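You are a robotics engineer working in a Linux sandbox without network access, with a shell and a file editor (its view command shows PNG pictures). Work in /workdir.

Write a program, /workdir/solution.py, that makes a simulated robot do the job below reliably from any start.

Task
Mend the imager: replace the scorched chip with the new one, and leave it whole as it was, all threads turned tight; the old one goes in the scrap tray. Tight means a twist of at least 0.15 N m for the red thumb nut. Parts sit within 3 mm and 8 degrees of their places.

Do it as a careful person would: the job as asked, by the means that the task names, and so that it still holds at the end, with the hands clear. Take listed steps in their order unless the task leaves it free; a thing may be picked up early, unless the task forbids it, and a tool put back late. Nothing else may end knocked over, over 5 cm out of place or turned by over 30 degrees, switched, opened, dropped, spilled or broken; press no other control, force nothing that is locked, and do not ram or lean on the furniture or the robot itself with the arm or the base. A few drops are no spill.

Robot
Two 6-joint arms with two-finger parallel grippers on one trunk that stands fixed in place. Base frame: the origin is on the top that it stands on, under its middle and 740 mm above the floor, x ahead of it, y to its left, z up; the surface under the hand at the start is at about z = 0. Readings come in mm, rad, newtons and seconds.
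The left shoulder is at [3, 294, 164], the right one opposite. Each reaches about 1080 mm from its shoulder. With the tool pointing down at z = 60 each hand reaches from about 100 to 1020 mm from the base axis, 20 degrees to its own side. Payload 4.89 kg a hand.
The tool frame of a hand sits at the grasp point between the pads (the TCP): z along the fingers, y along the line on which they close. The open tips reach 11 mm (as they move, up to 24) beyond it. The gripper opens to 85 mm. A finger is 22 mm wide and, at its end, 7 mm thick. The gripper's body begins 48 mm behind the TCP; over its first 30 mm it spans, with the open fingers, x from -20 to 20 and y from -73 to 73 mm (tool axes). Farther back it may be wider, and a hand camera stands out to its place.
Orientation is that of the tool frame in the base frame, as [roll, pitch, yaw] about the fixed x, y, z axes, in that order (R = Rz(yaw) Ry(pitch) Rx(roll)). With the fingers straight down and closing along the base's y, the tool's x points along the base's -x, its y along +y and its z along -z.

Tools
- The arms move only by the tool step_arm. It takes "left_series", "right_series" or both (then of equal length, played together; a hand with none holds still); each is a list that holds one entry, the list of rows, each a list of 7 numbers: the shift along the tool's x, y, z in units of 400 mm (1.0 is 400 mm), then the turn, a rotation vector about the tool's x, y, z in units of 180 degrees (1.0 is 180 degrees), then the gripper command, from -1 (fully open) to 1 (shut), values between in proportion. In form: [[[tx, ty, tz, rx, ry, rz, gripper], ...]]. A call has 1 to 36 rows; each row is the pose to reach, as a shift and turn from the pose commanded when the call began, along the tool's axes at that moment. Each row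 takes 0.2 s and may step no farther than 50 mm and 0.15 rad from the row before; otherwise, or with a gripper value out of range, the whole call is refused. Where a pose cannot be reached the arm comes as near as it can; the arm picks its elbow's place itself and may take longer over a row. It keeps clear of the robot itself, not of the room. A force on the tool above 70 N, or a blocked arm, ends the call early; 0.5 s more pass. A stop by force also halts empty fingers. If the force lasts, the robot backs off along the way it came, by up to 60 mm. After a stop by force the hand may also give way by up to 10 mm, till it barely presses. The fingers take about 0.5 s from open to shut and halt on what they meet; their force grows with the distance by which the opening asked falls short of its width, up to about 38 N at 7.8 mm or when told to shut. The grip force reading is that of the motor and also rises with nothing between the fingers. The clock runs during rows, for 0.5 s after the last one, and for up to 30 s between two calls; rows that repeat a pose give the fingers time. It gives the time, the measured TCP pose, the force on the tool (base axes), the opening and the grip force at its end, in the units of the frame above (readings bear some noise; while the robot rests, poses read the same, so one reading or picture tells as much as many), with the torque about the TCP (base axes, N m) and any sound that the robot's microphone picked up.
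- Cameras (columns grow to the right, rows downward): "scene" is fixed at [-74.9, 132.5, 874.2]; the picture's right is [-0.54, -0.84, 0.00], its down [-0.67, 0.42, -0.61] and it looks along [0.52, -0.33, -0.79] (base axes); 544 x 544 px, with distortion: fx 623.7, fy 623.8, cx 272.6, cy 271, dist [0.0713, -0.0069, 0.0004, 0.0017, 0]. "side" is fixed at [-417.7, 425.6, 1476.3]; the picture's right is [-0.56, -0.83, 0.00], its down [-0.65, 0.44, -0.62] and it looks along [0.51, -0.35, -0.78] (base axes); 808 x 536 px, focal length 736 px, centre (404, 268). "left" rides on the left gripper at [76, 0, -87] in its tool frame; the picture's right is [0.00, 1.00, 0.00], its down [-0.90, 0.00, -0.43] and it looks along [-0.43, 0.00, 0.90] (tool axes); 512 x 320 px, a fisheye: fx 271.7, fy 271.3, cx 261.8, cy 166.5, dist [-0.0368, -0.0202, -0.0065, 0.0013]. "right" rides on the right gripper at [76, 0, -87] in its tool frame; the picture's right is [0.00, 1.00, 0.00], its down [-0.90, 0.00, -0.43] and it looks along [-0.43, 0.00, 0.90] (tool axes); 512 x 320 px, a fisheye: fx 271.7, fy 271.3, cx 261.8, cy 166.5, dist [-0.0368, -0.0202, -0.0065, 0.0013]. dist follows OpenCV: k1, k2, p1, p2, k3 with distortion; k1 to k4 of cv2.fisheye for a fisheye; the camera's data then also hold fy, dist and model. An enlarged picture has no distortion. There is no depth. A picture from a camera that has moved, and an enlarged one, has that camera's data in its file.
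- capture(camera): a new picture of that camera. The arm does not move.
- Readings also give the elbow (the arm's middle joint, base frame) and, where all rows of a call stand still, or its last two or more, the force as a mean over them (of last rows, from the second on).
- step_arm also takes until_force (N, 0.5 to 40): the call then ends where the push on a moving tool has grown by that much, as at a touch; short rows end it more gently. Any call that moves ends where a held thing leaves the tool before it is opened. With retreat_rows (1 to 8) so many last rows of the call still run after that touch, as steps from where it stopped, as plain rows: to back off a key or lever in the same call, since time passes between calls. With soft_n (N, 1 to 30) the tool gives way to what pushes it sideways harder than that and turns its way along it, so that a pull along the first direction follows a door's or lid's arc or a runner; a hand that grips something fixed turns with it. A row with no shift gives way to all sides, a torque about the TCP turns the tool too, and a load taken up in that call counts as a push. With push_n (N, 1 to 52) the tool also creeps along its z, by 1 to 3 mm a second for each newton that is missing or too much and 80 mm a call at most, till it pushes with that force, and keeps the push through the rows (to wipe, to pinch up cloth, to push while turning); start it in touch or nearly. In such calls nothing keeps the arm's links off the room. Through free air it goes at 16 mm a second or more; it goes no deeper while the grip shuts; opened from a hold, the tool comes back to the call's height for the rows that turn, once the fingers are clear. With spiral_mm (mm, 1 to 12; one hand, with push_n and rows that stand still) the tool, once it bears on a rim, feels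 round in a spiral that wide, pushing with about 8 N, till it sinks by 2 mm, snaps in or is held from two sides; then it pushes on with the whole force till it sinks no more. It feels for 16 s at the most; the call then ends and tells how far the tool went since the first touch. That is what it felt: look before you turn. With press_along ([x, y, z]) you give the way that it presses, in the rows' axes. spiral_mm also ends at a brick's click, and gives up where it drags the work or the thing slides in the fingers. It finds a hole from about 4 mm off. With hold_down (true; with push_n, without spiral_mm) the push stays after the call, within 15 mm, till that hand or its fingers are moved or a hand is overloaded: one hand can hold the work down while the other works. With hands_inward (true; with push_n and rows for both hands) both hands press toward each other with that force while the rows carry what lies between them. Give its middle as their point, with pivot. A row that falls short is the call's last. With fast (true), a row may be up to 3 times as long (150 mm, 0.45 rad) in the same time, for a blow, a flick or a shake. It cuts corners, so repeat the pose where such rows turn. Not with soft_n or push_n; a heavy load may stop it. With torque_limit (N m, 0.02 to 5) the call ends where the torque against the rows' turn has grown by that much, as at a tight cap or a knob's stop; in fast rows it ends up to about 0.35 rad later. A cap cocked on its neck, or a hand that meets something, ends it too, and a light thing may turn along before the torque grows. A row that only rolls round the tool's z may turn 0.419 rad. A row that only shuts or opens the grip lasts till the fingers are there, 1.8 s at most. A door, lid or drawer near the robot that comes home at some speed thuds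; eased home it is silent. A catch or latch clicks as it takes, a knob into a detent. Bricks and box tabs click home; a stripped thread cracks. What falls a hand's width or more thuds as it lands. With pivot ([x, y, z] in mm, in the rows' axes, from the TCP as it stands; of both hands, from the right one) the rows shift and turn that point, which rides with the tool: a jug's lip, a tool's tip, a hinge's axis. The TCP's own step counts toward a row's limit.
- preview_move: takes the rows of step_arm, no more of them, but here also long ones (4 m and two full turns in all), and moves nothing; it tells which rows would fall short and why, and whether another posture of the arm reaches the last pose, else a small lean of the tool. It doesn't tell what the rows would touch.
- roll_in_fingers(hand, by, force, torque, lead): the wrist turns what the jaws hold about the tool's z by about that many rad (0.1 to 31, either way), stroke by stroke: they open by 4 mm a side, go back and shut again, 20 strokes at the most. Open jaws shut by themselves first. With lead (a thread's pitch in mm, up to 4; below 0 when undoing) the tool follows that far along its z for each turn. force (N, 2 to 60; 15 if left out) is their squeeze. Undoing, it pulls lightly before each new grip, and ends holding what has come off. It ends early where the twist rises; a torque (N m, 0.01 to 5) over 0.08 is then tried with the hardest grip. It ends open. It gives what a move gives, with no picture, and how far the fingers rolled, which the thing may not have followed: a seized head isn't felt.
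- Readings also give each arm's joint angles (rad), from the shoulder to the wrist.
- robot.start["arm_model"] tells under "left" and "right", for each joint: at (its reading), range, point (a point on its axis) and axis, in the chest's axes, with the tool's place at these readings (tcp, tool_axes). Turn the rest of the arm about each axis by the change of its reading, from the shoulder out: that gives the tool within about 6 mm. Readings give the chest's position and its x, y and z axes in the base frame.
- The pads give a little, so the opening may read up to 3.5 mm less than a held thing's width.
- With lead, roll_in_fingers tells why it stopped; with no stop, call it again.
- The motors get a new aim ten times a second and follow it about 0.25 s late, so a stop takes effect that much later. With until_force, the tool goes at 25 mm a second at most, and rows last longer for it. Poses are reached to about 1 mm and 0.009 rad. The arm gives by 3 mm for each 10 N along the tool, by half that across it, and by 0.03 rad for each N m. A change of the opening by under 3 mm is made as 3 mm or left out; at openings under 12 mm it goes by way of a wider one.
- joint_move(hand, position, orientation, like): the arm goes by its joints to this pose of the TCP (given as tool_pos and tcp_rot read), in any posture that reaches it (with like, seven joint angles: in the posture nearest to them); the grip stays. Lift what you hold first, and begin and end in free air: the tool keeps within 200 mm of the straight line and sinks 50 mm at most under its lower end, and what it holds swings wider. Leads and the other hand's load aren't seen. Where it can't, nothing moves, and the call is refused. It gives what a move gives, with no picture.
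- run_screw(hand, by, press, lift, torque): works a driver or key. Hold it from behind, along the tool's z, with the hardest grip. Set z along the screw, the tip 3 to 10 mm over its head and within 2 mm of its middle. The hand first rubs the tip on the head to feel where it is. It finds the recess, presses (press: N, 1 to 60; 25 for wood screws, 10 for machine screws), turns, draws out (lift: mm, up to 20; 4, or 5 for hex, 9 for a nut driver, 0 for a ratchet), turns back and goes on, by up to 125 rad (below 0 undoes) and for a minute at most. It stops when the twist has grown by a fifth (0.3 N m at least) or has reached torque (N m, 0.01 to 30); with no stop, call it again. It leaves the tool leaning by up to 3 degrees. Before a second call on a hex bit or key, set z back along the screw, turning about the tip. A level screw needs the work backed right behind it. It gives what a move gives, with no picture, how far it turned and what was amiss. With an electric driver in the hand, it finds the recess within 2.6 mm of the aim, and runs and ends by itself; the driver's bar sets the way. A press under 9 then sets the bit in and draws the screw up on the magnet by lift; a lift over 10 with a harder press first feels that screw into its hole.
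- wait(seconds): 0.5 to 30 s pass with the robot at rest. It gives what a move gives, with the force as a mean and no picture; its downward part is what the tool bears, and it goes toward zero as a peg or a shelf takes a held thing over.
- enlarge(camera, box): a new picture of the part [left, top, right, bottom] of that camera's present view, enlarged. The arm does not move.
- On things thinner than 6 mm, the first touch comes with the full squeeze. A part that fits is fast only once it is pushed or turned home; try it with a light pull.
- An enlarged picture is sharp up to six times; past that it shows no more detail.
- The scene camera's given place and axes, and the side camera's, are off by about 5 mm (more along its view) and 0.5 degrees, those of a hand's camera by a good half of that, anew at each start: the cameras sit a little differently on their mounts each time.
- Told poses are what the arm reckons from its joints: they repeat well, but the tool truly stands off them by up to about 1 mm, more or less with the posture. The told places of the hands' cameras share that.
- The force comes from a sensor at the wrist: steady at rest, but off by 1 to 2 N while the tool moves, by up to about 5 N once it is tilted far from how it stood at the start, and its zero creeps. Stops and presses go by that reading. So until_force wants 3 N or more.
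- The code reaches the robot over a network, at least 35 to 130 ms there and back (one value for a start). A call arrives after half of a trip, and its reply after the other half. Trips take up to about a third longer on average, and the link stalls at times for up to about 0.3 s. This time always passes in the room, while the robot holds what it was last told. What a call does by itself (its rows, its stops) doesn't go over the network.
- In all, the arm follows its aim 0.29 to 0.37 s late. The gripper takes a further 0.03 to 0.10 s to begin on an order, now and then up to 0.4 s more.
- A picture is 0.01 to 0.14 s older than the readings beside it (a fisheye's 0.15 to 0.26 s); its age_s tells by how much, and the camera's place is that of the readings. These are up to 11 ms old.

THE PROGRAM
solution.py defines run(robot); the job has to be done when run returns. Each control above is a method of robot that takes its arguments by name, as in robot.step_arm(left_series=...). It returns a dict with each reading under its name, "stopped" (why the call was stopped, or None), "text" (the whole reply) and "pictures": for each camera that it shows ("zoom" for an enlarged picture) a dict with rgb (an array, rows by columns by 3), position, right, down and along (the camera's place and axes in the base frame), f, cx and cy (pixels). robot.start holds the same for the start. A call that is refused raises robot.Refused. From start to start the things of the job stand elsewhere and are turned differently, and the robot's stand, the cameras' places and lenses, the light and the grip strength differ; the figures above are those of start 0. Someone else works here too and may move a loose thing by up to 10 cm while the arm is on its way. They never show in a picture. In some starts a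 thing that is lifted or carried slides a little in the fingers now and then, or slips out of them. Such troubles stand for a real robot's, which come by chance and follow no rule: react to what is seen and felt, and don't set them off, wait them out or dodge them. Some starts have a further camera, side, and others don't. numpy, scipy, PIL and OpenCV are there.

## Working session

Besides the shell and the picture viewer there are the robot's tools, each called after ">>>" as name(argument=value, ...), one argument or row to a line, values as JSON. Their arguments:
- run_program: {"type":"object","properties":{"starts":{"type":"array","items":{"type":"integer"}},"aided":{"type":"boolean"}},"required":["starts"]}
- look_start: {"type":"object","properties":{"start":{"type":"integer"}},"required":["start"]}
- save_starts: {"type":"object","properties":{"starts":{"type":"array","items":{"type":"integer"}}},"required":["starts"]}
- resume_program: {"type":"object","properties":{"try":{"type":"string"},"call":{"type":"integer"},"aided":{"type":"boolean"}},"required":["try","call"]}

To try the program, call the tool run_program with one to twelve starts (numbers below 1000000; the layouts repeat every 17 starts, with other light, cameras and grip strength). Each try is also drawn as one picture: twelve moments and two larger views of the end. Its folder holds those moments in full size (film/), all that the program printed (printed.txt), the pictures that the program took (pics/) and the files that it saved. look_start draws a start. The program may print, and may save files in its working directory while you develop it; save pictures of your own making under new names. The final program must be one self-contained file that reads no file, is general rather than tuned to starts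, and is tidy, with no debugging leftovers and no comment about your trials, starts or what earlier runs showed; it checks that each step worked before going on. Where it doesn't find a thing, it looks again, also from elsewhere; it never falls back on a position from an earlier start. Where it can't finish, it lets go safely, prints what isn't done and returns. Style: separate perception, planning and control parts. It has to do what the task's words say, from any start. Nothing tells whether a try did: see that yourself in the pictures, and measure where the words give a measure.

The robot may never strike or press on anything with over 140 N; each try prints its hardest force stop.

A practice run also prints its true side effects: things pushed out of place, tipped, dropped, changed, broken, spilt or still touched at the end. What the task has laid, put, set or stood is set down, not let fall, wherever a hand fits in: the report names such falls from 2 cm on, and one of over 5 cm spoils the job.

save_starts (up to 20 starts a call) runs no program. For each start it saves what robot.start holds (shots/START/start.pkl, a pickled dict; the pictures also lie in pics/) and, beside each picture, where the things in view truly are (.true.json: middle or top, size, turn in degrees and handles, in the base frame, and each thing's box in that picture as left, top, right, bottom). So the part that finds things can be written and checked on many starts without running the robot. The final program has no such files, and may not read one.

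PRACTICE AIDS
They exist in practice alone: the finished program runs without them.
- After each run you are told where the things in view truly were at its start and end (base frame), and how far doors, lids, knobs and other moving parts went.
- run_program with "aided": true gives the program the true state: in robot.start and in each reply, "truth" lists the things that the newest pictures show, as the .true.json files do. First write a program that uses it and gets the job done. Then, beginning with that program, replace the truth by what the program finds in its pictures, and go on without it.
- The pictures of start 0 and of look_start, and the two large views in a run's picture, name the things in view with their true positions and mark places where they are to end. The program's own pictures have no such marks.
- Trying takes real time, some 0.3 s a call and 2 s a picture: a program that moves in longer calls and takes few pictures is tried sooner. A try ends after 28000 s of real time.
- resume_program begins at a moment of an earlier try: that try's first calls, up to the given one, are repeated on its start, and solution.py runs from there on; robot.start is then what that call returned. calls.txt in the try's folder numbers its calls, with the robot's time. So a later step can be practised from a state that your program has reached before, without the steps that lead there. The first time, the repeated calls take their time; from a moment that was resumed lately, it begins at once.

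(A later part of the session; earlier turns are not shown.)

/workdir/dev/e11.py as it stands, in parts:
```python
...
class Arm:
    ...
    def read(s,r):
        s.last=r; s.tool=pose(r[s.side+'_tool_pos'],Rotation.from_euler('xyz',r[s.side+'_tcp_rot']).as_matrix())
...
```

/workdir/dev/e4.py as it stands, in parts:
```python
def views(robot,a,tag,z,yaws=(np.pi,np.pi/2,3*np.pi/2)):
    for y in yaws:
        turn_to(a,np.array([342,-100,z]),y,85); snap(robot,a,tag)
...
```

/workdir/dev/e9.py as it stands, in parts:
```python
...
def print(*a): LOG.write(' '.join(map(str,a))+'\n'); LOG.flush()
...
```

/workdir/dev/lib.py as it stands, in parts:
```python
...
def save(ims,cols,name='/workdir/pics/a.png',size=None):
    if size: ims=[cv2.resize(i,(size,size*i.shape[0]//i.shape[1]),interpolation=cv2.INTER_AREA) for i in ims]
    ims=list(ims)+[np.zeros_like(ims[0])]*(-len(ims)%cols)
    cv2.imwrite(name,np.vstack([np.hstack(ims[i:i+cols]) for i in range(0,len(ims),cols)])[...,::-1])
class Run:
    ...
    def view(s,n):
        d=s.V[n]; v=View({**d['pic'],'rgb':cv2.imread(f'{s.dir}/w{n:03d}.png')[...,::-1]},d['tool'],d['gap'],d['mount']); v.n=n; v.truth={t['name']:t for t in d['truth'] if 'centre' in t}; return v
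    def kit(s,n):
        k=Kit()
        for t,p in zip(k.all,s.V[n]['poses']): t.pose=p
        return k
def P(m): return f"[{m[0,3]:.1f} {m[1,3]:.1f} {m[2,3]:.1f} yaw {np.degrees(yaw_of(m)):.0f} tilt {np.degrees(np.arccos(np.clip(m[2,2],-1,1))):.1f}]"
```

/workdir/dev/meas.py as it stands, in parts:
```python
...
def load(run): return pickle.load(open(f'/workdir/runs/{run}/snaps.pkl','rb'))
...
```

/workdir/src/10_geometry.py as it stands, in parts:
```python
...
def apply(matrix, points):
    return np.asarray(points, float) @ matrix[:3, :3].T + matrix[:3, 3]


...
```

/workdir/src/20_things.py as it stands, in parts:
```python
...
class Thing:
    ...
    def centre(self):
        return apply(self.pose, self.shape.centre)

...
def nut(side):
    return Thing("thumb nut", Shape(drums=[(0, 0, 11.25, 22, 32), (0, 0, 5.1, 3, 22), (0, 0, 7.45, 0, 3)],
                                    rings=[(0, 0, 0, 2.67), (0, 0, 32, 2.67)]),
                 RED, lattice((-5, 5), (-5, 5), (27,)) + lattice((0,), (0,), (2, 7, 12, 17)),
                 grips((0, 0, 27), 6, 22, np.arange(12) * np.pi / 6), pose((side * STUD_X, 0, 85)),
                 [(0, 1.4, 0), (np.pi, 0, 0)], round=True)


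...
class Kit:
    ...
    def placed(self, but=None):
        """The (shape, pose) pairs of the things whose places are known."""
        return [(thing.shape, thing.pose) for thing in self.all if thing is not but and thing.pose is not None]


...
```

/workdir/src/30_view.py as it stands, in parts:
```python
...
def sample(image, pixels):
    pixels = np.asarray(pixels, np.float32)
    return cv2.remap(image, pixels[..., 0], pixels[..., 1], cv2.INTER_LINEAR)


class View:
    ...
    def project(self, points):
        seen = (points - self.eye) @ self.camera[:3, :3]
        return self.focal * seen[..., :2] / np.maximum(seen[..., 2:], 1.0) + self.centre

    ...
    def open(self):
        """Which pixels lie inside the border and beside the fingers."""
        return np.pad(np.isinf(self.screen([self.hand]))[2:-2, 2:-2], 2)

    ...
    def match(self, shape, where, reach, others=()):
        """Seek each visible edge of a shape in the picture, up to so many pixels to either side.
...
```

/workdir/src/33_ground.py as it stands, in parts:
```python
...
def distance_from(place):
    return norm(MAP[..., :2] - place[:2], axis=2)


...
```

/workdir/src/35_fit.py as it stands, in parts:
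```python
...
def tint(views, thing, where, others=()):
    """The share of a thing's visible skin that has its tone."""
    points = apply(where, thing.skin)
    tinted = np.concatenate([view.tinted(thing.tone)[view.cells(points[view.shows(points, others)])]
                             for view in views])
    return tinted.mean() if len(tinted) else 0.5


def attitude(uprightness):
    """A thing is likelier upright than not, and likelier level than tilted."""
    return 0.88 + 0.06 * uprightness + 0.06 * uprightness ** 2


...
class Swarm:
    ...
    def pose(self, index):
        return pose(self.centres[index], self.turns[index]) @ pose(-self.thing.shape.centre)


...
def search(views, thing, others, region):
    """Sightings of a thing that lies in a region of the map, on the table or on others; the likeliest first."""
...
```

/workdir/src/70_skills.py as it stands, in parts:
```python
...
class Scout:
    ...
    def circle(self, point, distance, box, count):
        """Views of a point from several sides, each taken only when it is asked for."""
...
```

View /workdir/runs/017_start3/film.png

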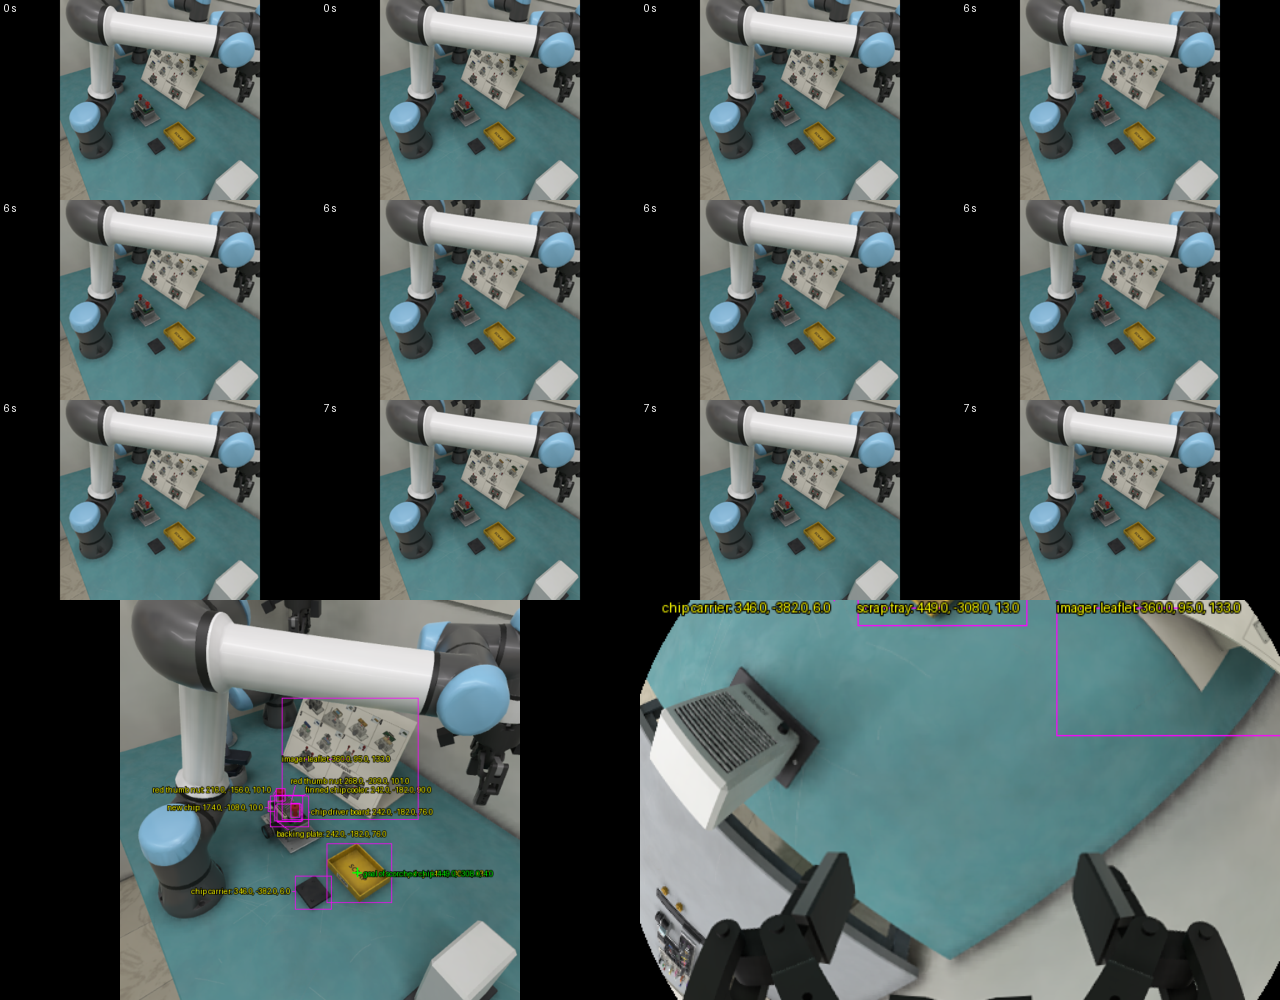

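```bash
cd /workdir && cat > dev/summ.py <<'EOF'
import sys,re,glob
# prints the unusual lines of logs
for d in sorted(glob.glob('/workdir/runs/'+sys.argv[1]+'*')):
    L=open(d+'/log.txt').read().split('\n'); print('#####',d.split('/')[-1],L[-2][:40])
    for l in L:
        m=re.search(r' m (\d\.\d\d)',l); e=re.search(r'err \[(.*?)\]',l)
        bad=('!!' in l and 'pick' not in l) or 'preview no' in l or ('STOP' in l) or (m and float(m[1])<0.7) or (e and max(abs(float(x)) for x in e[1].split())>1.9) or 'Trace' in l or 'Error' in l
        if bad: print(re.sub(r'stopped in row \d+ \(right hand\): ','',re.sub(' +',' ',l))[:150])
EOF
python3 dev/summ.py 017; sed -n '/== 13/,$p' runs/017_start2/log.txt | cut -c1-170
```

```text
##### 017_start10 1160.6 END 60.262755246
 39.3 preview no
 173.4 find_in_hand -> w11 m 0.61 d [ 0.2 -0.1 0.7] [ 0.002 0.001 -0. ] err [-0.4 -0.1 0.4] T yaw 1.0 tilt 0 
 293.9 preview no
 299.3 find_in_hand -> w15 m 0.66 d [-0.2 -0.3 1. ] [ 0.005 0.02 -0. ] err [ 0.4 0.3 -0.8] T yaw 16.0 tilt 1 
 316.1 preview no
 324.9 # 173 STOP the held thing left the tool; the comma [171.0, -112.0, 135.2] gap 0.0 F [0.1, -0.1, -0.4] 
 383.5 close_on !! the fingers did not close on the part
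 500.0 preview no
 522.5 # 299 STOP the force on the tool changed by as mu [377.2, -236.6, 32.3] gap 31.9 F [0.0, -0.9, 0.6] 
 548.2 find_in_hand -> w53 m 0.80 d [ 1.6 -0.2 -1.3] [-0.002 -0.012 0.002] err [-0.5 -0.8 2.1] T yaw 64.0 tilt 0 
 687.6 examine -> backing plate w71 [353.7 -389.5 0.0 yaw 135 tilt 0.0] m 0.64 err [-0.3 0.5 0. ] T yaw -45.0 tilt 0 cpu 3.3
 734.5 # 431 STOP the held thing left the tool; the comma [101.3, -113.9, 126.2] gap 0.0 F [-0.7, -0.2, 0.0] 
 734.5 put !! the part slipped out of the fingers
 785.7 find_in_hand -> w85 m 0.66 d [-0.1 0.1 -0. ] [-0. 0.016 -0. ] err [ 0. 0.2 -0. ] T yaw 1.0 tilt 0 
 792.8 find_in_hand -> w86 m 0.64 d [-0.1 -0.4 0.4] [ 0.002 0.002 -0. ] err [ 0.1 -0.4 -0.8] T yaw 30.0 tilt 1 
 806.6 preview no
 902.0 find_in_hand -> w95 m 0.65 d [ 0.1 -0.2 0.1] [-0. 0.001 0. ] err [-0.4 -0.3 0. ] T yaw 16.0 tilt 0 
 909.7 find_in_hand -> w96 m 0.59 d [-0.2 0.1 0.5] [ 0. 0.011 -0. ] err [-0.7 -0.2 -0.2] T yaw 46.0 tilt 0 
 923.4 preview no
1138.2 preview no
##### 017_start14 1150.7 END 46.744525599
 42.5 preview no
 307.8 preview no
 307.8 preview no
 437.5 preview no
 541.3 # 296 STOP the force on the tool changed by as mu [172.1, -112.0, 80.5] gap 32.0 F [0.4, -0.3, -0.3] 
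 545.7 # 297 STOP it sank and bears again, or is held fro [172.2, -113.1, 79.8] gap 32.0 F [0.9, 0.3, 0.8] 
 563.1 # 298 STOP [172.0, -112.0, 79.5] gap 32.0 F [3.4, -8.4, 2.5] 
 599.3 # 321 STOP the force on the tool changed by as muc [172.4, -111.7, 109.2] gap 36.0 F [-0.4, -0.1, 1.7] 
 603.9 # 322 STOP it sank and bears again, or is held fro [172.0, -111.8, 87.0] gap 36.0 F [-0.2, 0.4, 2.1] 
 731.0 find_in_hand -> w70 m 0.66 d [ 0. -0.2 0.2] [ 0.002 0.004 -0. ] err [ 1.1 1.1 -0.2] T yaw 6.0 tilt 0 
 745.9 preview no
 867.4 preview no
 889.4 find_in_hand -> w83 m 0.65 d [-0.2 -0.1 0.2] [ 0.001 0.001 -0. ] err [ 0.3 0.4 -0.7] T yaw 34.0 tilt 0 
 904.3 preview no
1019.8 preview no
##### 017_start15 1169.4 END 47.764910529
 41.1 preview no
 178.5 find_in_hand -> w11 m 0.67 d [-0.9 -0.3 0.7] [-0.002 0.004 0. ] err [ 0.8 0.1 -0.8] T yaw -11.0 tilt 0 
 526.0 preview no
 526.0 preview no
 526.0 preview no
 735.5 find_in_hand -> w75 m 0.66 d [-0.3 -0.1 0.6] [-0.001 0.003 0. ] err [-0.4 -0. -0.2] T yaw -11.0 tilt 0 
 743.4 find_in_hand -> w76 m 0.66 d [ 0.1 -0.1 0.2] [ 0.001 0.005 -0. ] err [-0.1 -0.4 -1. ] T yaw -10.0 tilt 0 
 758.5 preview no
 848.0 preview no
 860.8 find_in_hand -> w85 m 0.69 d [-0.1 -0.2 0.6] [-0.001 0.005 0. ] err [ 0.3 0.3 -0.5] T yaw 20.0 tilt 0 
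 868.7 find_in_hand -> w86 m 0.65 d [-0.1 -0.1 0.2] [-0.001 0.003 0. ] err [ 1.1 -0.1 -0.4] T yaw -10.0 tilt 0 
1145.0 preview no
##### 017_start2 1582.4 END 93.229019924
 36.9 preview no
 169.5 find_in_hand -> w12 m 0.68 d [-0.6 -0.2 0.1] [-0. 0.004 0. ] err [-0.4 -0.1 -0.4] T yaw 5.0 tilt 0 
 293.6 find_in_hand -> w15 m 0.67 d [-0.7 0.2 0.9] [-0.001 0.008 0. ] err [-0.3 0.6 -0.3] T yaw -25.0 tilt 0 
 464.7 find_in_hand -> w39 m 0.64 d [-0.3 0.2 -0. ] [-0. 0.021 0. ] err [-0.2 0.2 -0. ] T yaw -45.0 tilt 0 
 472.3 find_in_hand -> w40 m 0.66 d [ 0.4 -0.2 -0.3] [-0. 0.006 -0.001] err [-0.8 -0.6 0.6] T yaw 15.0 tilt 1 
 497.5 preview no
 497.5 preview no
 497.5 preview no
 497.5 preview no
 497.5 preview no
 497.5 preview no
 497.5 preview no
 497.5 preview no
 497.5 preview no
 497.5 preview no
 497.5 preview no
 497.5 preview no
 543.1 preview no
 552.4 # 324 STOP the force on the tool changed by as mu [242.2, -112.1, 81.2] gap 31.9 F [-0.1, 0.6, 0.5] 
 569.9 # 325 STOP [242.4, -113.0, 78.8] gap 31.9 F [0.2, -2.2, 12.3] 
 725.1 close_on !! the fingers did not close on the part
 731.1 preview no
 731.1 examine -> thumb nut w74 [145.4 -84.9 6.5 yaw -151 tilt 81.6] m 0.66 err [ 0.3 0.1 -1.2] T yaw 113.0 tilt 80 
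 743.4 examine -> thumb nut w77 [145.3 -85.2 6.7 yaw 177 tilt 81.3] m 0.61 err [ 0.4 -0.3 -0.8] T yaw 113.0 tilt 80 
 769.8 examine -> thumb nut w83 [317.1 -222.5 7.5 yaw 90 tilt 15.0] m 0.27 err [0.3 1.5 7. ] T yaw -25.0 tilt 0 
 784.6 examine -> thumb nut w86 [145.3 -85.1 6.6 yaw -174 tilt 81.0] m 0.62 err [ 0.4 -0.2 -0.9] T yaw 113.0 tilt 80 
 822.8 examine -> thumb nut w93 [318.7 -228.9 0.5 yaw -134 tilt 1.3] m 0.67 err [ 0.4 -0.7 0.5] T yaw -25.0 tilt 0 
 837.4 examine -> thumb nut w96 [145.3 -85.0 6.8 yaw -36 tilt 81.4] m 0.64 err [ 0.3 -0.1 -0.8] T yaw 113.0 tilt 80 
 866.4 preview no
 866.4 examine -> thumb nut w102 [318.8 -226.5 0.8 yaw 72 tilt 4.4] m 0.64 err [0.5 0.3 0.7] T yaw -25.0 tilt 0 
 880.1 examine -> thumb nut w105 [145.2 -85.3 6.7 yaw 48 tilt 79.9] m 0.65 err [ 0.3 -0.3 -0.5] T yaw 113.0 tilt 80 
 892.1 find_in_hand -> w106 m 0.53 d [-0. 0. 0.] [-0. 0. -0.] err [-0.2 -1.1 0.5] T yaw -26.0 tilt 0 
 899.5 find_in_hand -> w107 m 0.59 d [-0.7 0. 0.9] [-0.005 0.007 0. ] err [-0. -0.9 0.2] T yaw -56.0 tilt 1 
 913.6 preview no
1011.4 examine -> thumb nut w117 [317.8 -229.2 -0.5 yaw -165 tilt 0.7] m 0.01 err [ 49.9 -91. -86.5] T yaw 106.0 tilt 0 
1036.7 examine -> thumb nut w123 [145.5 -85.1 6.7 yaw -101 tilt 81.9] m 0.63 err [ 0.5 -0.1 -1. ] T yaw 113.0 tilt 80 
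1050.5 examine -> thumb nut w126 [270.4 -139.7 94.7 yaw -108 tilt 7.9] m 0.27 err [ 0.5 -0.7 8.5] T yaw 106.0 tilt 0 
1087.5 examine -> thumb nut w133 [277.1 -140.2 98.4 yaw 129 tilt 29.5] m 0.29 err [ 1.5 -0. 10.3] T yaw 106.0 tilt 0 
1101.2 examine -> thumb nut w136 [145.3 -85.1 6.6 yaw -97 tilt 81.1] m 0.59 err [ 0.3 -0.1 -0.9] T yaw 113.0 tilt 80 
1129.3 preview no
1129.3 examine -> thumb nut w142 [264.3 -138.2 94.7 yaw 131 tilt 14.4] m 0.35 err [-0. -1.7 8.2] T yaw 106.0 tilt 0 
1143.3 examine -> thumb nut w145 [145.3 -85.2 7.1 yaw 127 tilt 81.0] m 0.64 err [ 0.3 -0.3 -0.4] T yaw 113.0 tilt 80 
1157.2 find_in_hand -> w146 m 0.69 d [-0.1 -0. 2.7] [-0. 0.245 -0. ] err [ 1.1 0.4 -4.6] T yaw 110.0 tilt 83 
1165.2 find_in_hand -> w147 m 0.96 d [ 0.2 0. -0.8] [ 0. -0.031 0. ] err [ 0.2 -3.5 -1.5] T yaw -144.0 tilt 16 
1190.5 find_in_hand -> w150 m 0.67 d [-0.2 -0.1 1.1] [ 0.002 0.008 -0. ] err [ 0.3 -0.2 -0.5] T yaw -144.0 tilt 0 
1198.0 find_in_hand -> w151 m 0.59 d [-0.5 0.2 0.3] [-0. 0.003 -0. ] err [ 0.6 0.4 -1.1] T yaw -144.0 tilt 0 
1211.8 preview no
1470.8 preview no
1559.3 preview no
##### 017_start3    7.3 END 0.5482558
 6.0 # 2 STOP stopped in row 15 (left hand): the arm was blocked (forearm on somethi [653.4, -282.1, 303.8] gap 85.0 F [-0.1, -0.2, 0.1] 
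##### 017_start5 1172.4 END 51.368853342
 39.8 preview no
 174.3 find_in_hand -> w12 m 0.63 d [0. 0.1 0.8] [-0.001 -0.001 -0. ] err [ 0.5 0.7 -0. ] T yaw 19.0 tilt 0 
 296.9 find_in_hand -> w15 m 0.65 d [-0.6 0.3 1. ] [-0.002 0.005 0. ] err [0.1 0.5 0. ] T yaw 4.0 tilt 0 
 411.2 preview no
 454.1 preview no
 463.1 find_in_hand -> w40 m 0.68 d [ 0.7 -0.1 0.3] [ 0.001 0.014 -0.003] err [-0.3 0.1 0.2] T yaw -45.0 tilt 0 
 471.5 find_in_hand -> w41 m 0.66 d [-0.1 0.3 -0.2] [ 0. -0.002 0.002] err [ 0.5 -0.1 0.1] T yaw -165.0 tilt 1 
 492.0 preview no
 576.8 close_on !! the fingers did not close on the part
 610.3 # 353 STOP the force on the tool changed by as muc [206.0, -146.6, 109.6] gap 36.0 F [0.9, 0.4, 0.9] 
 615.3 # 354 STOP it sank and bears again, or is held fro [206.0, -146.9, 87.4] gap 36.0 F [0.7, 0.1, 0.7] 
 661.8 examine -> backing plate w68 [34.2 -132.4 -0.0 yaw -45 tilt 0.0] m 0.65 err [ 0.2 -0.4 -0. ] T yaw -45.0 tilt 0 cpu 3.3
 716.0 # 420 STOP the force on the tool changed by as muc [206.2, -145.8, 113.3] gap 33.9 F [-0.3, -0.2, 1.0] 
 722.0 # 421 STOP it sank and bears again, or is held fro [205.4, -146.6, 109.7] gap 33.9 F [1.1, -0.5, 0.8] 
 737.8 find_in_hand -> w78 m 0.64 d [0.3 0.3 0.7] [-0. 0.004 -0. ] err [ 0.2 0.3 -0.1] T yaw 19.0 tilt 0 
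 745.0 find_in_hand -> w79 m 0.60 d [-0.6 -0.2 0.4] [-0.002 0. 0. ] err [ 0. -0. -1.1] T yaw 19.0 tilt 0 
 758.9 preview no
 850.3 find_in_hand -> w88 m 0.66 d [-0.3 0.1 1.1] [-0.002 0.002 0. ] err [ 0.5 0.6 -0.2] T yaw 3.0 tilt 0 
 858.3 find_in_hand -> w89 m 0.52 d [-0.3 0.1 0.3] [-0.001 0.004 0. ] err [-0. 0.5 -0.7] T yaw 33.0 tilt 0 
 872.2 preview no
1149.7 preview no
 710.9 == 13 screw on the thumb nut call 415
 713.7 examine -> thumb nut w72 [121.7 -135.7 0.0 yaw -135 tilt 0.0] m 0.84 err [-0.3  0.3  0. ] T yaw 5.0 tilt 0 
 713.7 choose_grasp -> (0, 0, 27) turn 0.0 tool [121.7 -135.7 45.6 yaw -135 tilt 0.0v] q7 0.1 
 725.1   close_on !! the fingers did not close on the part
 725.1  pick !! the fingers did not close on the part
 731.1  search -> thumb nut w[73, 74] [145.4 -84.9 6.5 yaw -151 tilt 81.6] 0.66 
 731.1  preview no
 731.1 examine -> thumb nut w74 [145.4 -84.9 6.5 yaw -151 tilt 81.6] m 0.66 err [ 0.3  0.1 -1.2] T yaw 113.0 tilt 80 
 738.1  search -> thumb nut w[75, 76] [145.2 -85.1 6.4 yaw -146 tilt 80.9] 0.65 
 743.4  search -> thumb nut w[75, 76, 77] [145.3 -85.2 6.7 yaw 177 tilt 81.3] 0.61 
 743.4 examine -> thumb nut w77 [145.3 -85.2 6.7 yaw 177 tilt 81.3] m 0.61 err [ 0.4 -0.3 -0.8] T yaw 113.0 tilt 80 
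 755.3 search -> thumb nut w[78, 79, 80] [304.4 -226.4 10.8 yaw 53 tilt 2.9] 0.76 
 764.4  search -> thumb nut w[81, 82] [316.9 -226.5 9.2 yaw 118 tilt 12.6] 0.38 
 769.8  search -> thumb nut w[81, 82, 83] [317.1 -222.5 7.5 yaw 90 tilt 15.0] 0.27 
 769.8 examine -> thumb nut w83 [317.1 -222.5 7.5 yaw 90 tilt 15.0] m 0.27 err [0.3 1.5 7. ] T yaw -25.0 tilt 0 
 779.2  search -> thumb nut w[84, 85] [145.3 -85.2 7.0 yaw -86 tilt 81.4] 0.66 
 784.6  search -> thumb nut w[84, 85, 86] [145.4 -85.0 6.6 yaw 97 tilt 81.5] 0.61 
 784.6 examine -> thumb nut w86 [145.3 -85.1 6.6 yaw -174 tilt 81.0] m 0.62 err [ 0.4 -0.2 -0.9] T yaw 113.0 tilt 80 
 808.1 search -> thumb nut w[87, 88, 89, 90] [318.7 -228.9 0.5 yaw -134 tilt 1.3] 0.83 
 817.8  search -> thumb nut w[91, 92] [318.6 -218.9 12.8 yaw -1 tilt 29.3] 0.29 
 822.8  search -> thumb nut w[91, 92, 93] [322.0 -224.3 7.8 yaw 155 tilt 13.9] 0.25 
 822.8 examine -> thumb nut w93 [318.7 -228.9 0.5 yaw -134 tilt 1.3] m 0.67 err [ 0.4 -0.7  0.5] T yaw -25.0 tilt 0 
 832.3  search -> thumb nut w[94, 95] [145.2 -85.1 6.9 yaw 131 tilt 81.0] 0.66 
 837.4  search -> thumb nut w[94, 95, 96] [145.3 -85.0 6.8 yaw -36 tilt 81.4] 0.64 
 837.4 examine -> thumb nut w96 [145.3 -85.0 6.8 yaw -36 tilt 81.4] m 0.64 err [ 0.3 -0.1 -0.8] T yaw 113.0 tilt 80 
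 856.7 search -> thumb nut w[97, 98, 99, 100] [317.8 -225.3 1.1 yaw 72 tilt 6.6] 0.74 
 866.4  search -> thumb nut w[101, 102] [319.2 -227.4 9.7 yaw 6 tilt 10.9] 0.29 
 866.4  preview no
 866.4 examine -> thumb nut w102 [318.8 -226.5 0.8 yaw 72 tilt 4.4] m 0.64 err [0.5 0.3 0.7] T yaw -25.0 tilt 0 
 875.0  search -> thumb nut w[103, 104] [145.3 -85.2 6.7 yaw -164 tilt 80.6] 0.68 
 880.1  search -> thumb nut w[103, 104, 105] [145.2 -85.3 6.7 yaw 48 tilt 79.9] 0.65 
 880.1 examine -> thumb nut w105 [145.2 -85.3 6.7 yaw 48 tilt 79.9] m 0.65 err [ 0.3 -0.3 -0.5] T yaw 113.0 tilt 80 
 880.1 choose_grasp -> (0, 0, 27) turn 0.5 tool [317.6 -228.5 50.1 yaw -105 tilt 5.4v] q7 -1.2 
 892.1  find_in_hand -> w106 m 0.53 d [-0.  0.  0.] [-0.  0. -0.] err [-0.2 -1.1  0.5] T yaw -26.0 tilt 0 
 895.3 choose_target -> [267.8 -137.8 90.0 yaw -165 tilt 0.0] True tool [267.6 -138.0 139.6 yaw -135 tilt 5.7v] 
 899.5  find_in_hand -> w107 m 0.59 d [-0.7  0.   0.9] [-0.005  0.007  0.   ] err [-0.  -0.9  0.2] T yaw -56.0 tilt 1 
 903.1  fit -> [0.1 0.  0.1] 0.006 F [-0.47, 0.18, 0.11] 
 907.7 examine -> thumb nut w108 [267.4 -138.1 90.1 yaw -165 tilt 0.1] m 0.79 err [-0.5 -0.1  0.1] T yaw -59.0 tilt 0 
 913.6  preview no
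 913.6 gauge -> thumb nut [267.7 -137.9 89.5 yaw -165 tilt 0.2] err [-0.3  0.  -0.5] T yaw -59.0 tilt 0 
 989.7 examine -> thumb nut w111 [267.8 -138.0 85.6 yaw -165 tilt 0.2] m 0.81 err [-0.2 -0.  -0.4] T yaw 106.0 tilt 0 
1000.0 gauge -> thumb nut [267.8 -137.8 85.9 yaw -165 tilt 0.0] err [-0.3  0.2 -0.1] T yaw 106.0 tilt 0 
1000.0 == 14 screw on the thumb nut call 585
1007.1  search -> thumb nut w[115, 116]  
1011.4  search -> thumb nut w[115, 116, 117]  
1011.4 examine -> thumb nut w117 [317.8 -229.2 -0.5 yaw -165 tilt 0.7] m 0.01 err [ 49.9 -91.  -86.5] T yaw 106.0 tilt 0 
1022.1 search -> thumb nut w[118, 119, 120] [138.7 -80.8 2.1 yaw 175 tilt 52.2] 0.51 
1031.3  search -> thumb nut w[121, 122] [145.3 -85.1 6.5 yaw -88 tilt 81.1] 0.65 
1036.7  search -> thumb nut w[121, 122, 123] [145.5 -85.1 6.7 yaw -101 tilt 81.9] 0.63 
1036.7 examine -> thumb nut w123 [145.5 -85.1 6.7 yaw -101 tilt 81.9] m 0.63 err [ 0.5 -0.1 -1. ] T yaw 113.0 tilt 80 
1045.1  search -> thumb nut w[124, 125] [276.0 -133.9 97.2 yaw -146 tilt 26.9] 0.33 
1050.5  search -> thumb nut w[124, 125, 126] [270.4 -139.7 94.7 yaw -108 tilt 7.9] 0.27 
1050.5 examine -> thumb nut w126 [270.4 -139.7 94.7 yaw -108 tilt 7.9] m 0.27 err [ 0.5 -0.7  8.5] T yaw 106.0 tilt 0 
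1073.5 search -> thumb nut w[127, 128, 129, 130] [261.5 -128.7 91.4 yaw -60 tilt 22.5] 0.68 
1082.5  search -> thumb nut w[131, 132] [277.8 -140.5 97.5 yaw -157 tilt 30.1] 0.42 
1087.5  search -> thumb nut w[131, 132, 133] [277.1 -140.2 98.4 yaw 129 tilt 29.5] 0.29 
1087.5 examine -> thumb nut w133 [277.1 -140.2 98.4 yaw 129 tilt 29.5] m 0.29 err [ 1.5 -0.  10.3] T yaw 106.0 tilt 0 
1096.2  search -> thumb nut w[134, 135] [145.3 -85.0 6.6 yaw 140 tilt 81.2] 0.62 
1101.2  search -> thumb nut w[134, 135, 136] [145.3 -85.1 6.6 yaw -97 tilt 81.1] 0.59 
1101.2 examine -> thumb nut w136 [145.3 -85.1 6.6 yaw -97 tilt 81.1] m 0.59 err [ 0.3 -0.1 -0.9] T yaw 113.0 tilt 80 
1120.6 search -> thumb nut w[137, 138, 139, 140] [275.1 -137.1 95.2 yaw 158 tilt 18.0] 0.67 
1129.3  search -> thumb nut w[141, 142] [264.3 -138.2 94.7 yaw 131 tilt 14.4] 0.35 
1129.3  preview no
1129.3 examine -> thumb nut w142 [264.3 -138.2 94.7 yaw 131 tilt 14.4] m 0.35 err [-0.  -1.7  8.2] T yaw 106.0 tilt 0 
1137.8  search -> thumb nut w[143, 144] [145.2 -85.2 6.6 yaw 115 tilt 80.0] 0.68 
1143.3  search -> thumb nut w[143, 144, 145] [145.3 -85.2 7.1 yaw 127 tilt 81.0] 0.64 
1143.3 examine -> thumb nut w145 [145.3 -85.2 7.1 yaw 127 tilt 81.0] m 0.64 err [ 0.3 -0.3 -0.4] T yaw 113.0 tilt 80 
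1143.3 choose_grasp -> (0, 0, 27) turn 0.0 tool [113.1 -97.4 31.1 yaw -165 tilt 41.0v] q7 1.0 
1157.2  find_in_hand -> w146 m 0.69 d [-0.1 -0.   2.7] [-0.     0.245 -0.   ] err [ 1.1  0.4 -4.6] T yaw 110.0 tilt 83 
1160.7 choose_target -> [122.0 -136.0 0.0 yaw -75 tilt 0.0] False tool [117.8 -120.3 44.4 yaw -75 tilt 26.1v] 
1165.2  find_in_hand -> w147 m 0.96 d [ 0.2  0.  -0.8] [ 0.    -0.031  0.   ] err [ 0.2 -3.5 -1.5] T yaw -144.0 tilt 16 
1180.8  search -> thumb nut w[148, 149] [120.1 -127.8 -0.2 yaw 83 tilt 0.1] 0.83 
1180.8 examine -> thumb nut w149 [120.1 -127.9 -0.0 yaw 83 tilt 0.0] m 0.83 err [ 0.1  0.1 -0. ] T yaw -144.0 tilt 0 
1180.8 choose_grasp -> (0, 0, 27) turn 5.2 tool [120.1 -127.9 45.6 yaw -135 tilt 0.0v] q7 0.1 
1190.5  find_in_hand -> w150 m 0.67 d [-0.2 -0.1  1.1] [ 0.002  0.008 -0.   ] err [ 0.3 -0.2 -0.5] T yaw -144.0 tilt 0 
1193.8 choose_target -> [215.4 -85.6 90.0 yaw -75 tilt 0.0] True tool [215.1 -85.8 136.7 yaw -135 tilt 0.4v] 
1198.0  find_in_hand -> w151 m 0.59 d [-0.5  0.2  0.3] [-0.     0.003 -0.   ] err [ 0.6  0.4 -1.1] T yaw -144.0 tilt 0 
1201.5  fit -> [ 0.1 -0.   0.9] 0.007 F [-0.15, 0.67, 0.03] 
1206.0 examine -> thumb nut w152 [215.4 -85.7 90.1 yaw -75 tilt 0.1] m 0.76 err [-0.6  0.3  0.1] T yaw -145.0 tilt 0 
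1211.8  preview no
1211.8 gauge -> thumb nut [215.6 -85.6 89.5 yaw -75 tilt 0.0] err [-0.3  0.3 -0.5] T yaw -145.0 tilt 0 
1285.4 examine -> thumb nut w155 [215.6 -85.4 85.6 yaw -75 tilt 1.1] m 0.79 err [-0.4  0.3 -0.4] T yaw 30.0 tilt 0 
1295.7 gauge -> thumb nut [215.5 -85.7 86.2 yaw -75 tilt 0.2] err [-0.5  0.2  0.2] T yaw 30.0 tilt 0 
1295.7 == 15 turn the thumb nuts tight call 759
1340.3  roll ['fingers rolled: 7.261', 'stopped: the twist at the wrist rose to the torque asked for'] [0.07, -0.02, 0.05]
1398.0  roll ['fingers rolled: 5.445', 'stopped: the twist at the wrist rose to the torque asked for'] [-0.03, -0.07, 0.05]
1438.7  roll ['fingers rolled: 3.002', 'stopped: the twist at the wrist rose to the torque asked for'] [0.08, -0.03, 0.06]
1462.1  roll ['fingers rolled: 0.96', 'stopped: the twist at the wrist rose to the torque asked for'] [0.04, -0.06, 0.07]
1470.8  preview no
1470.8 gauge -> cooler [241.6 -111.5 78.6 yaw -45 tilt 0.4] err [ 0.6  0.5 -1.4] T yaw -45.0 tilt 0 
1489.4  roll ['fingers rolled: 0.0', 'stopped: the twist at the wrist rose to the torque asked for'] [-0.02, -0.04, 0.07]
1508.6  roll ['fingers rolled: 0.157', 'stopped: the twist at the wrist rose to the torque asked for'] [0.04, -0.11, 0.07]
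1530.5  roll ['fingers rolled: 0.89', 'stopped: the twist at the wrist rose to the torque asked for'] [0.03, -0.03, 0.08]
1550.6  roll ['fingers rolled: 0.314', 'stopped: the twist at the wrist rose to the torque asked for'] [0.08, -0.09, 0.07]
1559.3  preview no
1559.3 gauge -> cooler [241.4 -111.7 79.8 yaw -45 tilt 0.2] err [ 0.4  0.3 -0.2] T yaw -45.0 tilt 0 
1570.1 gauge -> thumb nut [267.6 -138.0 85.0 yaw -45 tilt 0.6] err [-0.2  0.  -0. ] T yaw 16.0 tilt 0 
1581.0 gauge -> thumb nut [215.5 -85.4 85.0 yaw -45 tilt 0.4] err [-0.5  0.4 -0. ] T yaw -47.0 tilt 0 
1582.4 END 93.229019924
```

```bash
cd /workdir && cat > dev/tmp.py <<'EOF'
exec(open('/workdir/dev/lib.py').read())
def show(v,th,where,others=(),r=70,s=4):
    pts,nr,goal,off,cl=v.match(th.shape,where,2,others)
    u=v.project(apply(where,th.shape.centre)).astype(int)
    im=np.pad(v.rgb.astype('u1'),((r,r),(r,r),(0,0)))[u[1]:u[1]+2*r,u[0]:u[0]+2*r]
    im=cv2.resize(im,None,fx=s,fy=s,interpolation=cv2.INTER_CUBIC)
    for p,o,c in zip(v.project(apply(where,pts)),off,cl):
        g=c*(abs(o)<1.6)
        cv2.circle(im,tuple(int(x) for x in (p-u+r+.5)*s),2,(0,255,0) if g>.5 else (255,255,0),-1)
    return im
R=Run('017_start2'); ims=[]
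k=R.kit(146); nut=k.nuts[1]; print(P(nut.pose))
for n in (143,144,145): ims.append(show(R.view(n),nut,nut.pose,k.placed(nut)))
for n in (146,147,151):
    v=R.view(n); t=[t for t in R.V[n]['truth'] if 'nut' in t['name']]; print(t)
    c=min((np.array(x['centre']) for x in t),key=lambda c:norm(c-v.hand[1][:3,3]))
    u=v.project(c).astype(int); r=94
    ims.append(cv2.resize(np.pad(v.rgb.astype('u1'),((r,r),(r,r),(0,0)))[u[1]:u[1]+2*r,u[0]:u[0]+2*r],(560,560),interpolation=cv2.INTER_CUBIC))
save(ims,3)
EOF
python3 dev/tmp.py
```

```text
[145.3 -85.2 7.1 yaw 176 tilt 81.0]
[{'name': 'red thumb nut', 'centre': [268.0, -138.0, 102.0], 'size': [23.0, 23.0, 32.0], 'yaw': 106.0, 'tilt': 0, 'foot_top_z': [86.0, 118.0]}, {'name': 'red thumb nut', 'centre': [130.0, -90.0, 10.0], 'size': [23.0, 23.0, 32.0], 'yaw': 110.0, 'tilt': 83, 'foot_top_z': [-6.0, 27.0]}]
[{'name': 'red thumb nut', 'centre': [268.0, -138.0, 102.0], 'size': [23.0, 23.0, 32.0], 'yaw': 106.0, 'tilt': 0, 'foot_top_z': [86.0, 118.0]}, {'name': 'red thumb nut', 'centre': [121.0, -132.0, 62.0], 'size': [23.0, 23.0, 32.0], 'yaw': -144.0, 'tilt': 16, 'foot_top_z': [43.0, 82.0]}]
[{'name': 'red thumb nut', 'centre': [268.0, -138.0, 102.0], 'size': [23.0, 23.0, 32.0], 'yaw': 106.0, 'tilt': 0, 'foot_top_z': [86.0, 118.0]}, {'name': 'red thumb nut', 'centre': [215.0, -86.0, 124.0], 'size': [23.0, 23.0, 32.0], 'yaw': -144.0, 'tilt': 0, 'foot_top_z': [108.0, 140.0]}]
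```

View /workdir/pics/a.png

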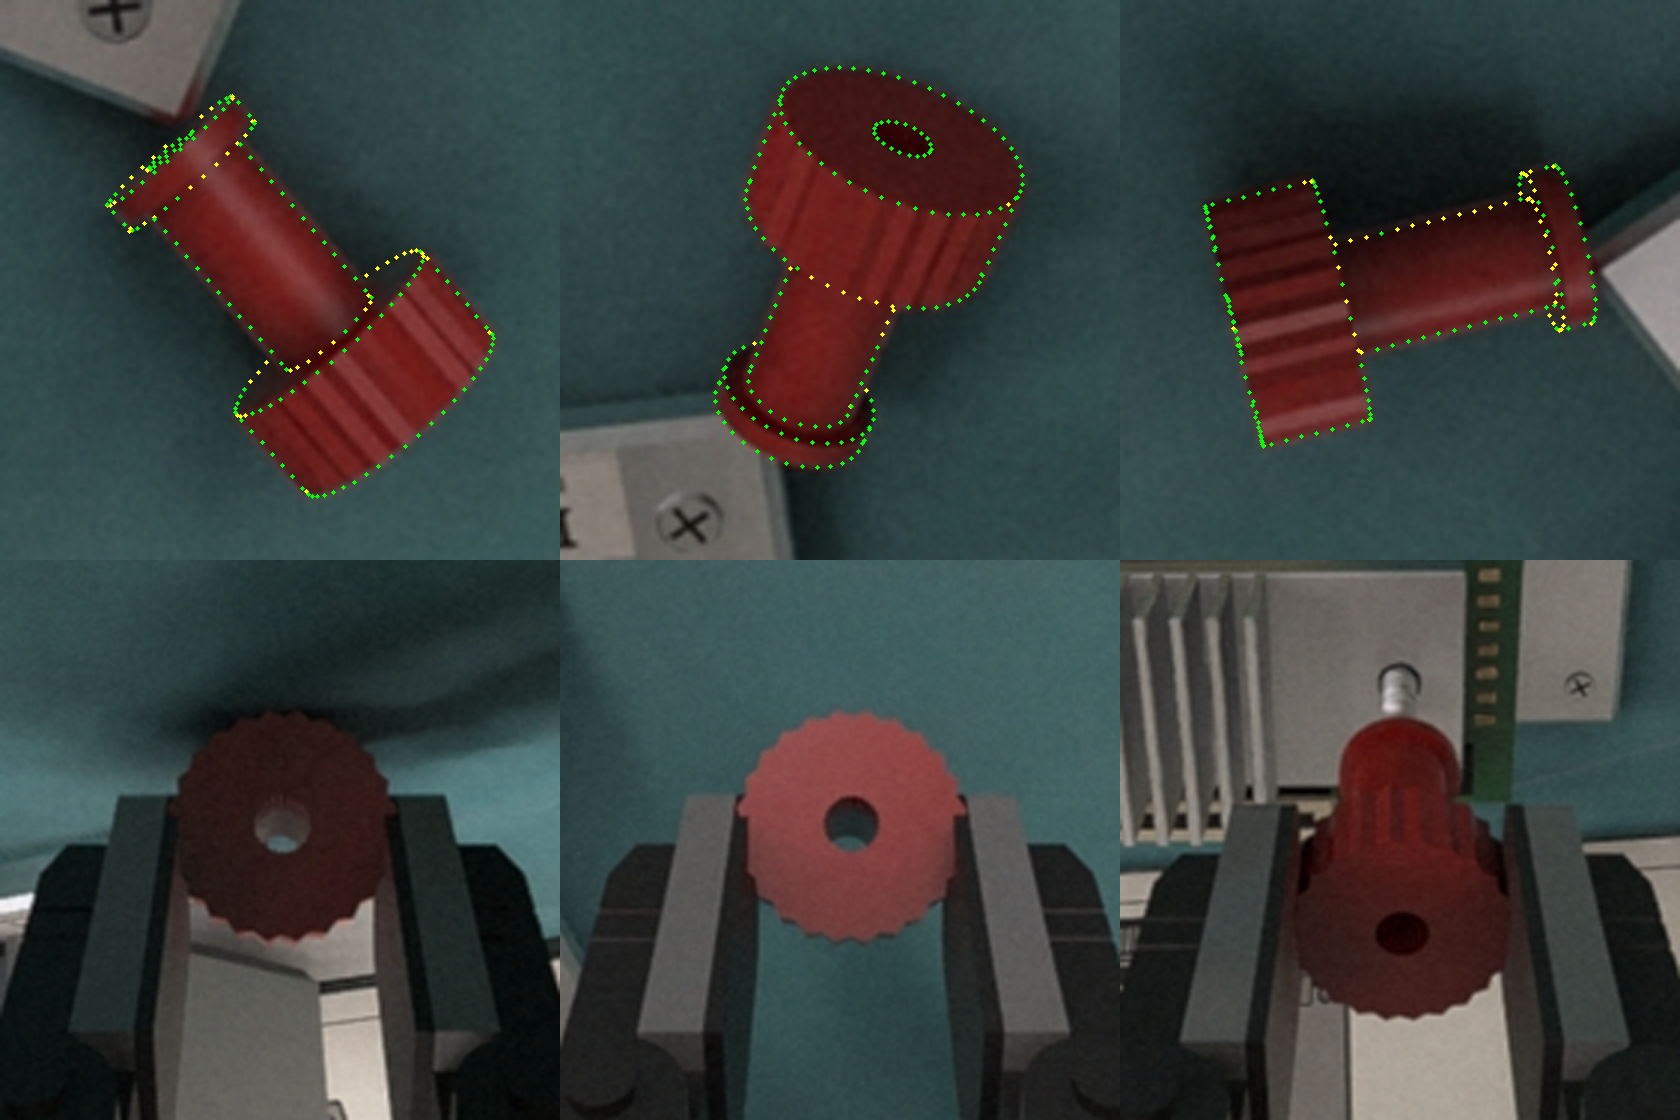

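```bash
cd /workdir && cat > dev/t_false.py <<'EOF'
exec(open('/workdir/dev/lib.py').read())
import re,random
cv2.setNumThreads(1)
random.seed(int(sys.argv[1]))
for name in sys.argv[2:]:
    R=Run(name); L=open(R.dir+'/log.txt').read().split('\n')
    sets=[]
    for n in range(8,len(R.V)-1):
        a,b=R.V[n],R.V[n+1]
        if a['gap']>80 and b['gap']>80 and norm(a['tool'][:3,3]-b['tool'][:3,3])<25 and a['pic']['f']>550 and b['pic']['f']>550 and b['call']-a['call']<6: sets.append(n)
    for n in random.sample(sets,min(10,len(sets))):
        V=[R.view(n),R.view(n+1)]; k=R.kit(min(n+2,len(R.V)-1))
        c=apply(V[0].hand[1],(0,0,100.))
        for th in k.all[1:-1]:
            if th.pose is None or norm(th.centre[:2]-c[:2])<130 or (th.round and norm(k.nuts[1].centre[:2]-c[:2])<130): continue
            for mode in (0,1):
                others=k.placed(th)
                if mode:  # the thing in view is not known to be there
                    near=[t for t in k.all[1:] if t.pose is not None and norm(t.centre[:2]-c[:2])<20 and t.pose[2,3]<20]
                    if not near: continue
                    others=[(s,p) for s,p in others if not any(p is t.pose for t in near)]
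                S=search(V,th,others,distance_from(c)<70)[:1]
                for s in S:
                    print(f"{s.merit/attitude(abs(s.pose[2,2]) if th.reversible else s.pose[2,2]):.2f}",name,n,th.name,mode,P(s.pose),f"tint {tint(V,th,s.pose,others):.2f}",[t.name for t in k.all if t.pose is not None and norm(t.centre[:2]-c[:2])<20][-1:],flush=True)
EOF
(OMP_NUM_THREADS=1 timeout 560 python3 dev/t_false.py 1 017_start10 017_start2 > /tmp/f1.txt 2>&1 &  OMP_NUM_THREADS=1 timeout 560 python3 dev/t_false.py 2 017_start15 017_start5 > /tmp/f2.txt 2>&1; wait); cat /tmp/f1.txt /tmp/f2.txt | wc -l; cat /tmp/f1.txt /tmp/f2.txt | sort -r | head -30
```

```text
0
```

```bash
cd /workdir && python3 -c "
import pickle
V=pickle.load(open('runs/017_start2/views.pkl','rb'))
print([(round(v['pic']['f']),v['gap'],v['call']) for v in V[:24]])"
```

```text
[(299, 85.1, 6), (299, 85.1, 8), (299, 85.1, 10), (299, 85.1, 12), (537, 85.1, 15), (537, 85.1, 18), (537, 85.1, 21), (537, 85.1, 25), (537, 85.1, 28), (537, 85.1, 31), (537, 85.1, 34), (537, 85.1, 37), (414, 22.7, 88), (537, 85.1, 95), (537, 85.1, 98), (414, 22.7, 152), (537, 85.1, 159), (537, 85.1, 162), (414, 33.9, 167), (414, 33.9, 171), (537, 84.8, 178), (537, 84.8, 181), (537, 84.8, 184), (414, 28.0, 189)]
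```

```bash
cd /workdir && sed -i 's/>550/>500/g' dev/t_false.py && (OMP_NUM_THREADS=1 timeout 560 python3 dev/t_false.py 1 017_start10 017_start2 > /tmp/f1.txt 2>&1 &  OMP_NUM_THREADS=1 timeout 560 python3 dev/t_false.py 2 017_start15 017_start5 > /tmp/f2.txt 2>&1; wait); cat /tmp/f1.txt /tmp/f2.txt | wc -l; cat /tmp/f1.txt /tmp/f2.txt | sort -r | head -30
```

```text
119
0.87 017_start2 152 scorched chip 0 [216.4 -132.8 93.5 yaw 140 tilt 74.3] tint 0.56 ['thumb nut']
0.86 017_start2 111 scorched chip 0 [290.8 -169.9 31.2 yaw -86 tilt 108.8] tint 0.50 ['thumb nut']
0.83 017_start15 32 new chip 0 [303.6 -52.5 23.1 yaw 109 tilt 87.3] tint 1.00 ['contact frame']
0.82 017_start10 90 scorched chip 0 [192.6 -93.0 81.9 yaw -47 tilt 82.2] tint 1.00 ['thumb nut']
0.73 017_start2 104 thumb nut 0 [145.4 -85.1 7.0 yaw 131 tilt 81.3] tint 1.00 []
0.71 017_start10 20 new chip 0 [165.1 -145.4 68.4 yaw -26 tilt 97.0] tint 0.94 ['cooler']
0.70 017_start2 134 thumb nut 0 [145.3 -85.0 6.6 yaw 140 tilt 81.2] tint 1.00 []
0.67 017_start5 72 new chip 1 [513.2 -189.2 18.5 yaw -42 tilt 142.1] tint 0.80 ['cooler']
0.67 017_start5 67 new chip 0 [123.9 -126.1 24.5 yaw -100 tilt 108.2] tint 1.00 ['backing plate']
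0.66 017_start5 52 cooler 0 [161.2 -99.2 24.4 yaw 45 tilt 169.4] tint 0.83 ['new chip']
0.65 017_start5 72 contact frame 1 [438.6 -224.3 35.3 yaw -52 tilt 78.4] tint 1.00 ['cooler']
0.64 017_start5 72 new chip 0 [472.7 -148.8 19.4 yaw 133 tilt 143.1] tint 1.00 ['cooler']
0.64 017_start5 20 new chip 1 [521.2 -193.2 1.5 yaw -20 tilt 116.8] tint 0.95 ['cooler']
0.63 017_start2 20 contact frame 1 [485.5 -201.9 27.9 yaw -45 tilt 64.9] tint 0.67 ['cooler']
0.62 017_start10 55 cooler 1 [223.9 -111.5 56.9 yaw -47 tilt 164.8] tint 0.78 ['new chip']
0.61 017_start2 20 new chip 1 [529.5 -132.2 9.1 yaw 134 tilt 168.4] tint 0.95 ['cooler']
0.61 017_start10 43 new chip 0 [178.6 -175.2 13.9 yaw -47 tilt 84.0] tint 1.00 ['scorched chip']
0.60 017_start5 38 new chip 0 [248.6 -134.6 18.2 yaw -48 tilt 83.2] tint 1.00 ['scorched chip']
0.59 017_start15 49 cooler 1 [361.6 -39.2 56.2 yaw -169 tilt 87.4] tint 1.00 ['new chip']
0.59 017_start15 32 cooler 0 [304.5 -100.2 58.9 yaw 90 tilt 87.9] tint 1.00 ['contact frame']
0.59 017_start15 16 new chip 0 [303.5 -56.6 16.3 yaw 89 tilt 83.8] tint 1.00 ['cooler']
0.58 017_start2 20 contact frame 0 [484.2 -200.6 34.5 yaw -46 tilt 85.5] tint 0.67 ['cooler']
0.58 017_start2 116 cooler 1 [285.9 -163.8 20.7 yaw 45 tilt 172.6] tint 0.86 ['thumb nut']
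0.58 017_start10 55 cooler 0 [332.1 -20.9 22.7 yaw -34 tilt 149.1] tint 1.00 ['new chip']
0.56 017_start5 72 contact frame 0 [432.6 -232.5 22.4 yaw 140 tilt 102.3] tint 1.00 ['cooler']
0.55 017_start10 70 new chip 1 [367.7 -309.7 45.0 yaw 38 tilt 114.0] tint 0.40 ['backing plate']
0.54 017_start5 20 contact frame 1 [440.1 -223.1 35.1 yaw -44 tilt 68.5] tint 0.73 ['cooler']
0.54 017_start5 20 contact frame 0 [440.1 -223.1 35.1 yaw -44 tilt 68.5] tint 0.73 ['cooler']
0.54 017_start15 49 cooler 0 [372.8 -33.1 17.6 yaw 58 tilt 87.5] tint 0.75 ['new chip']
0.52 017_start5 20 new chip 0 [471.7 -145.2 14.0 yaw -47 tilt 142.3] tint 1.00 ['cooler']
```

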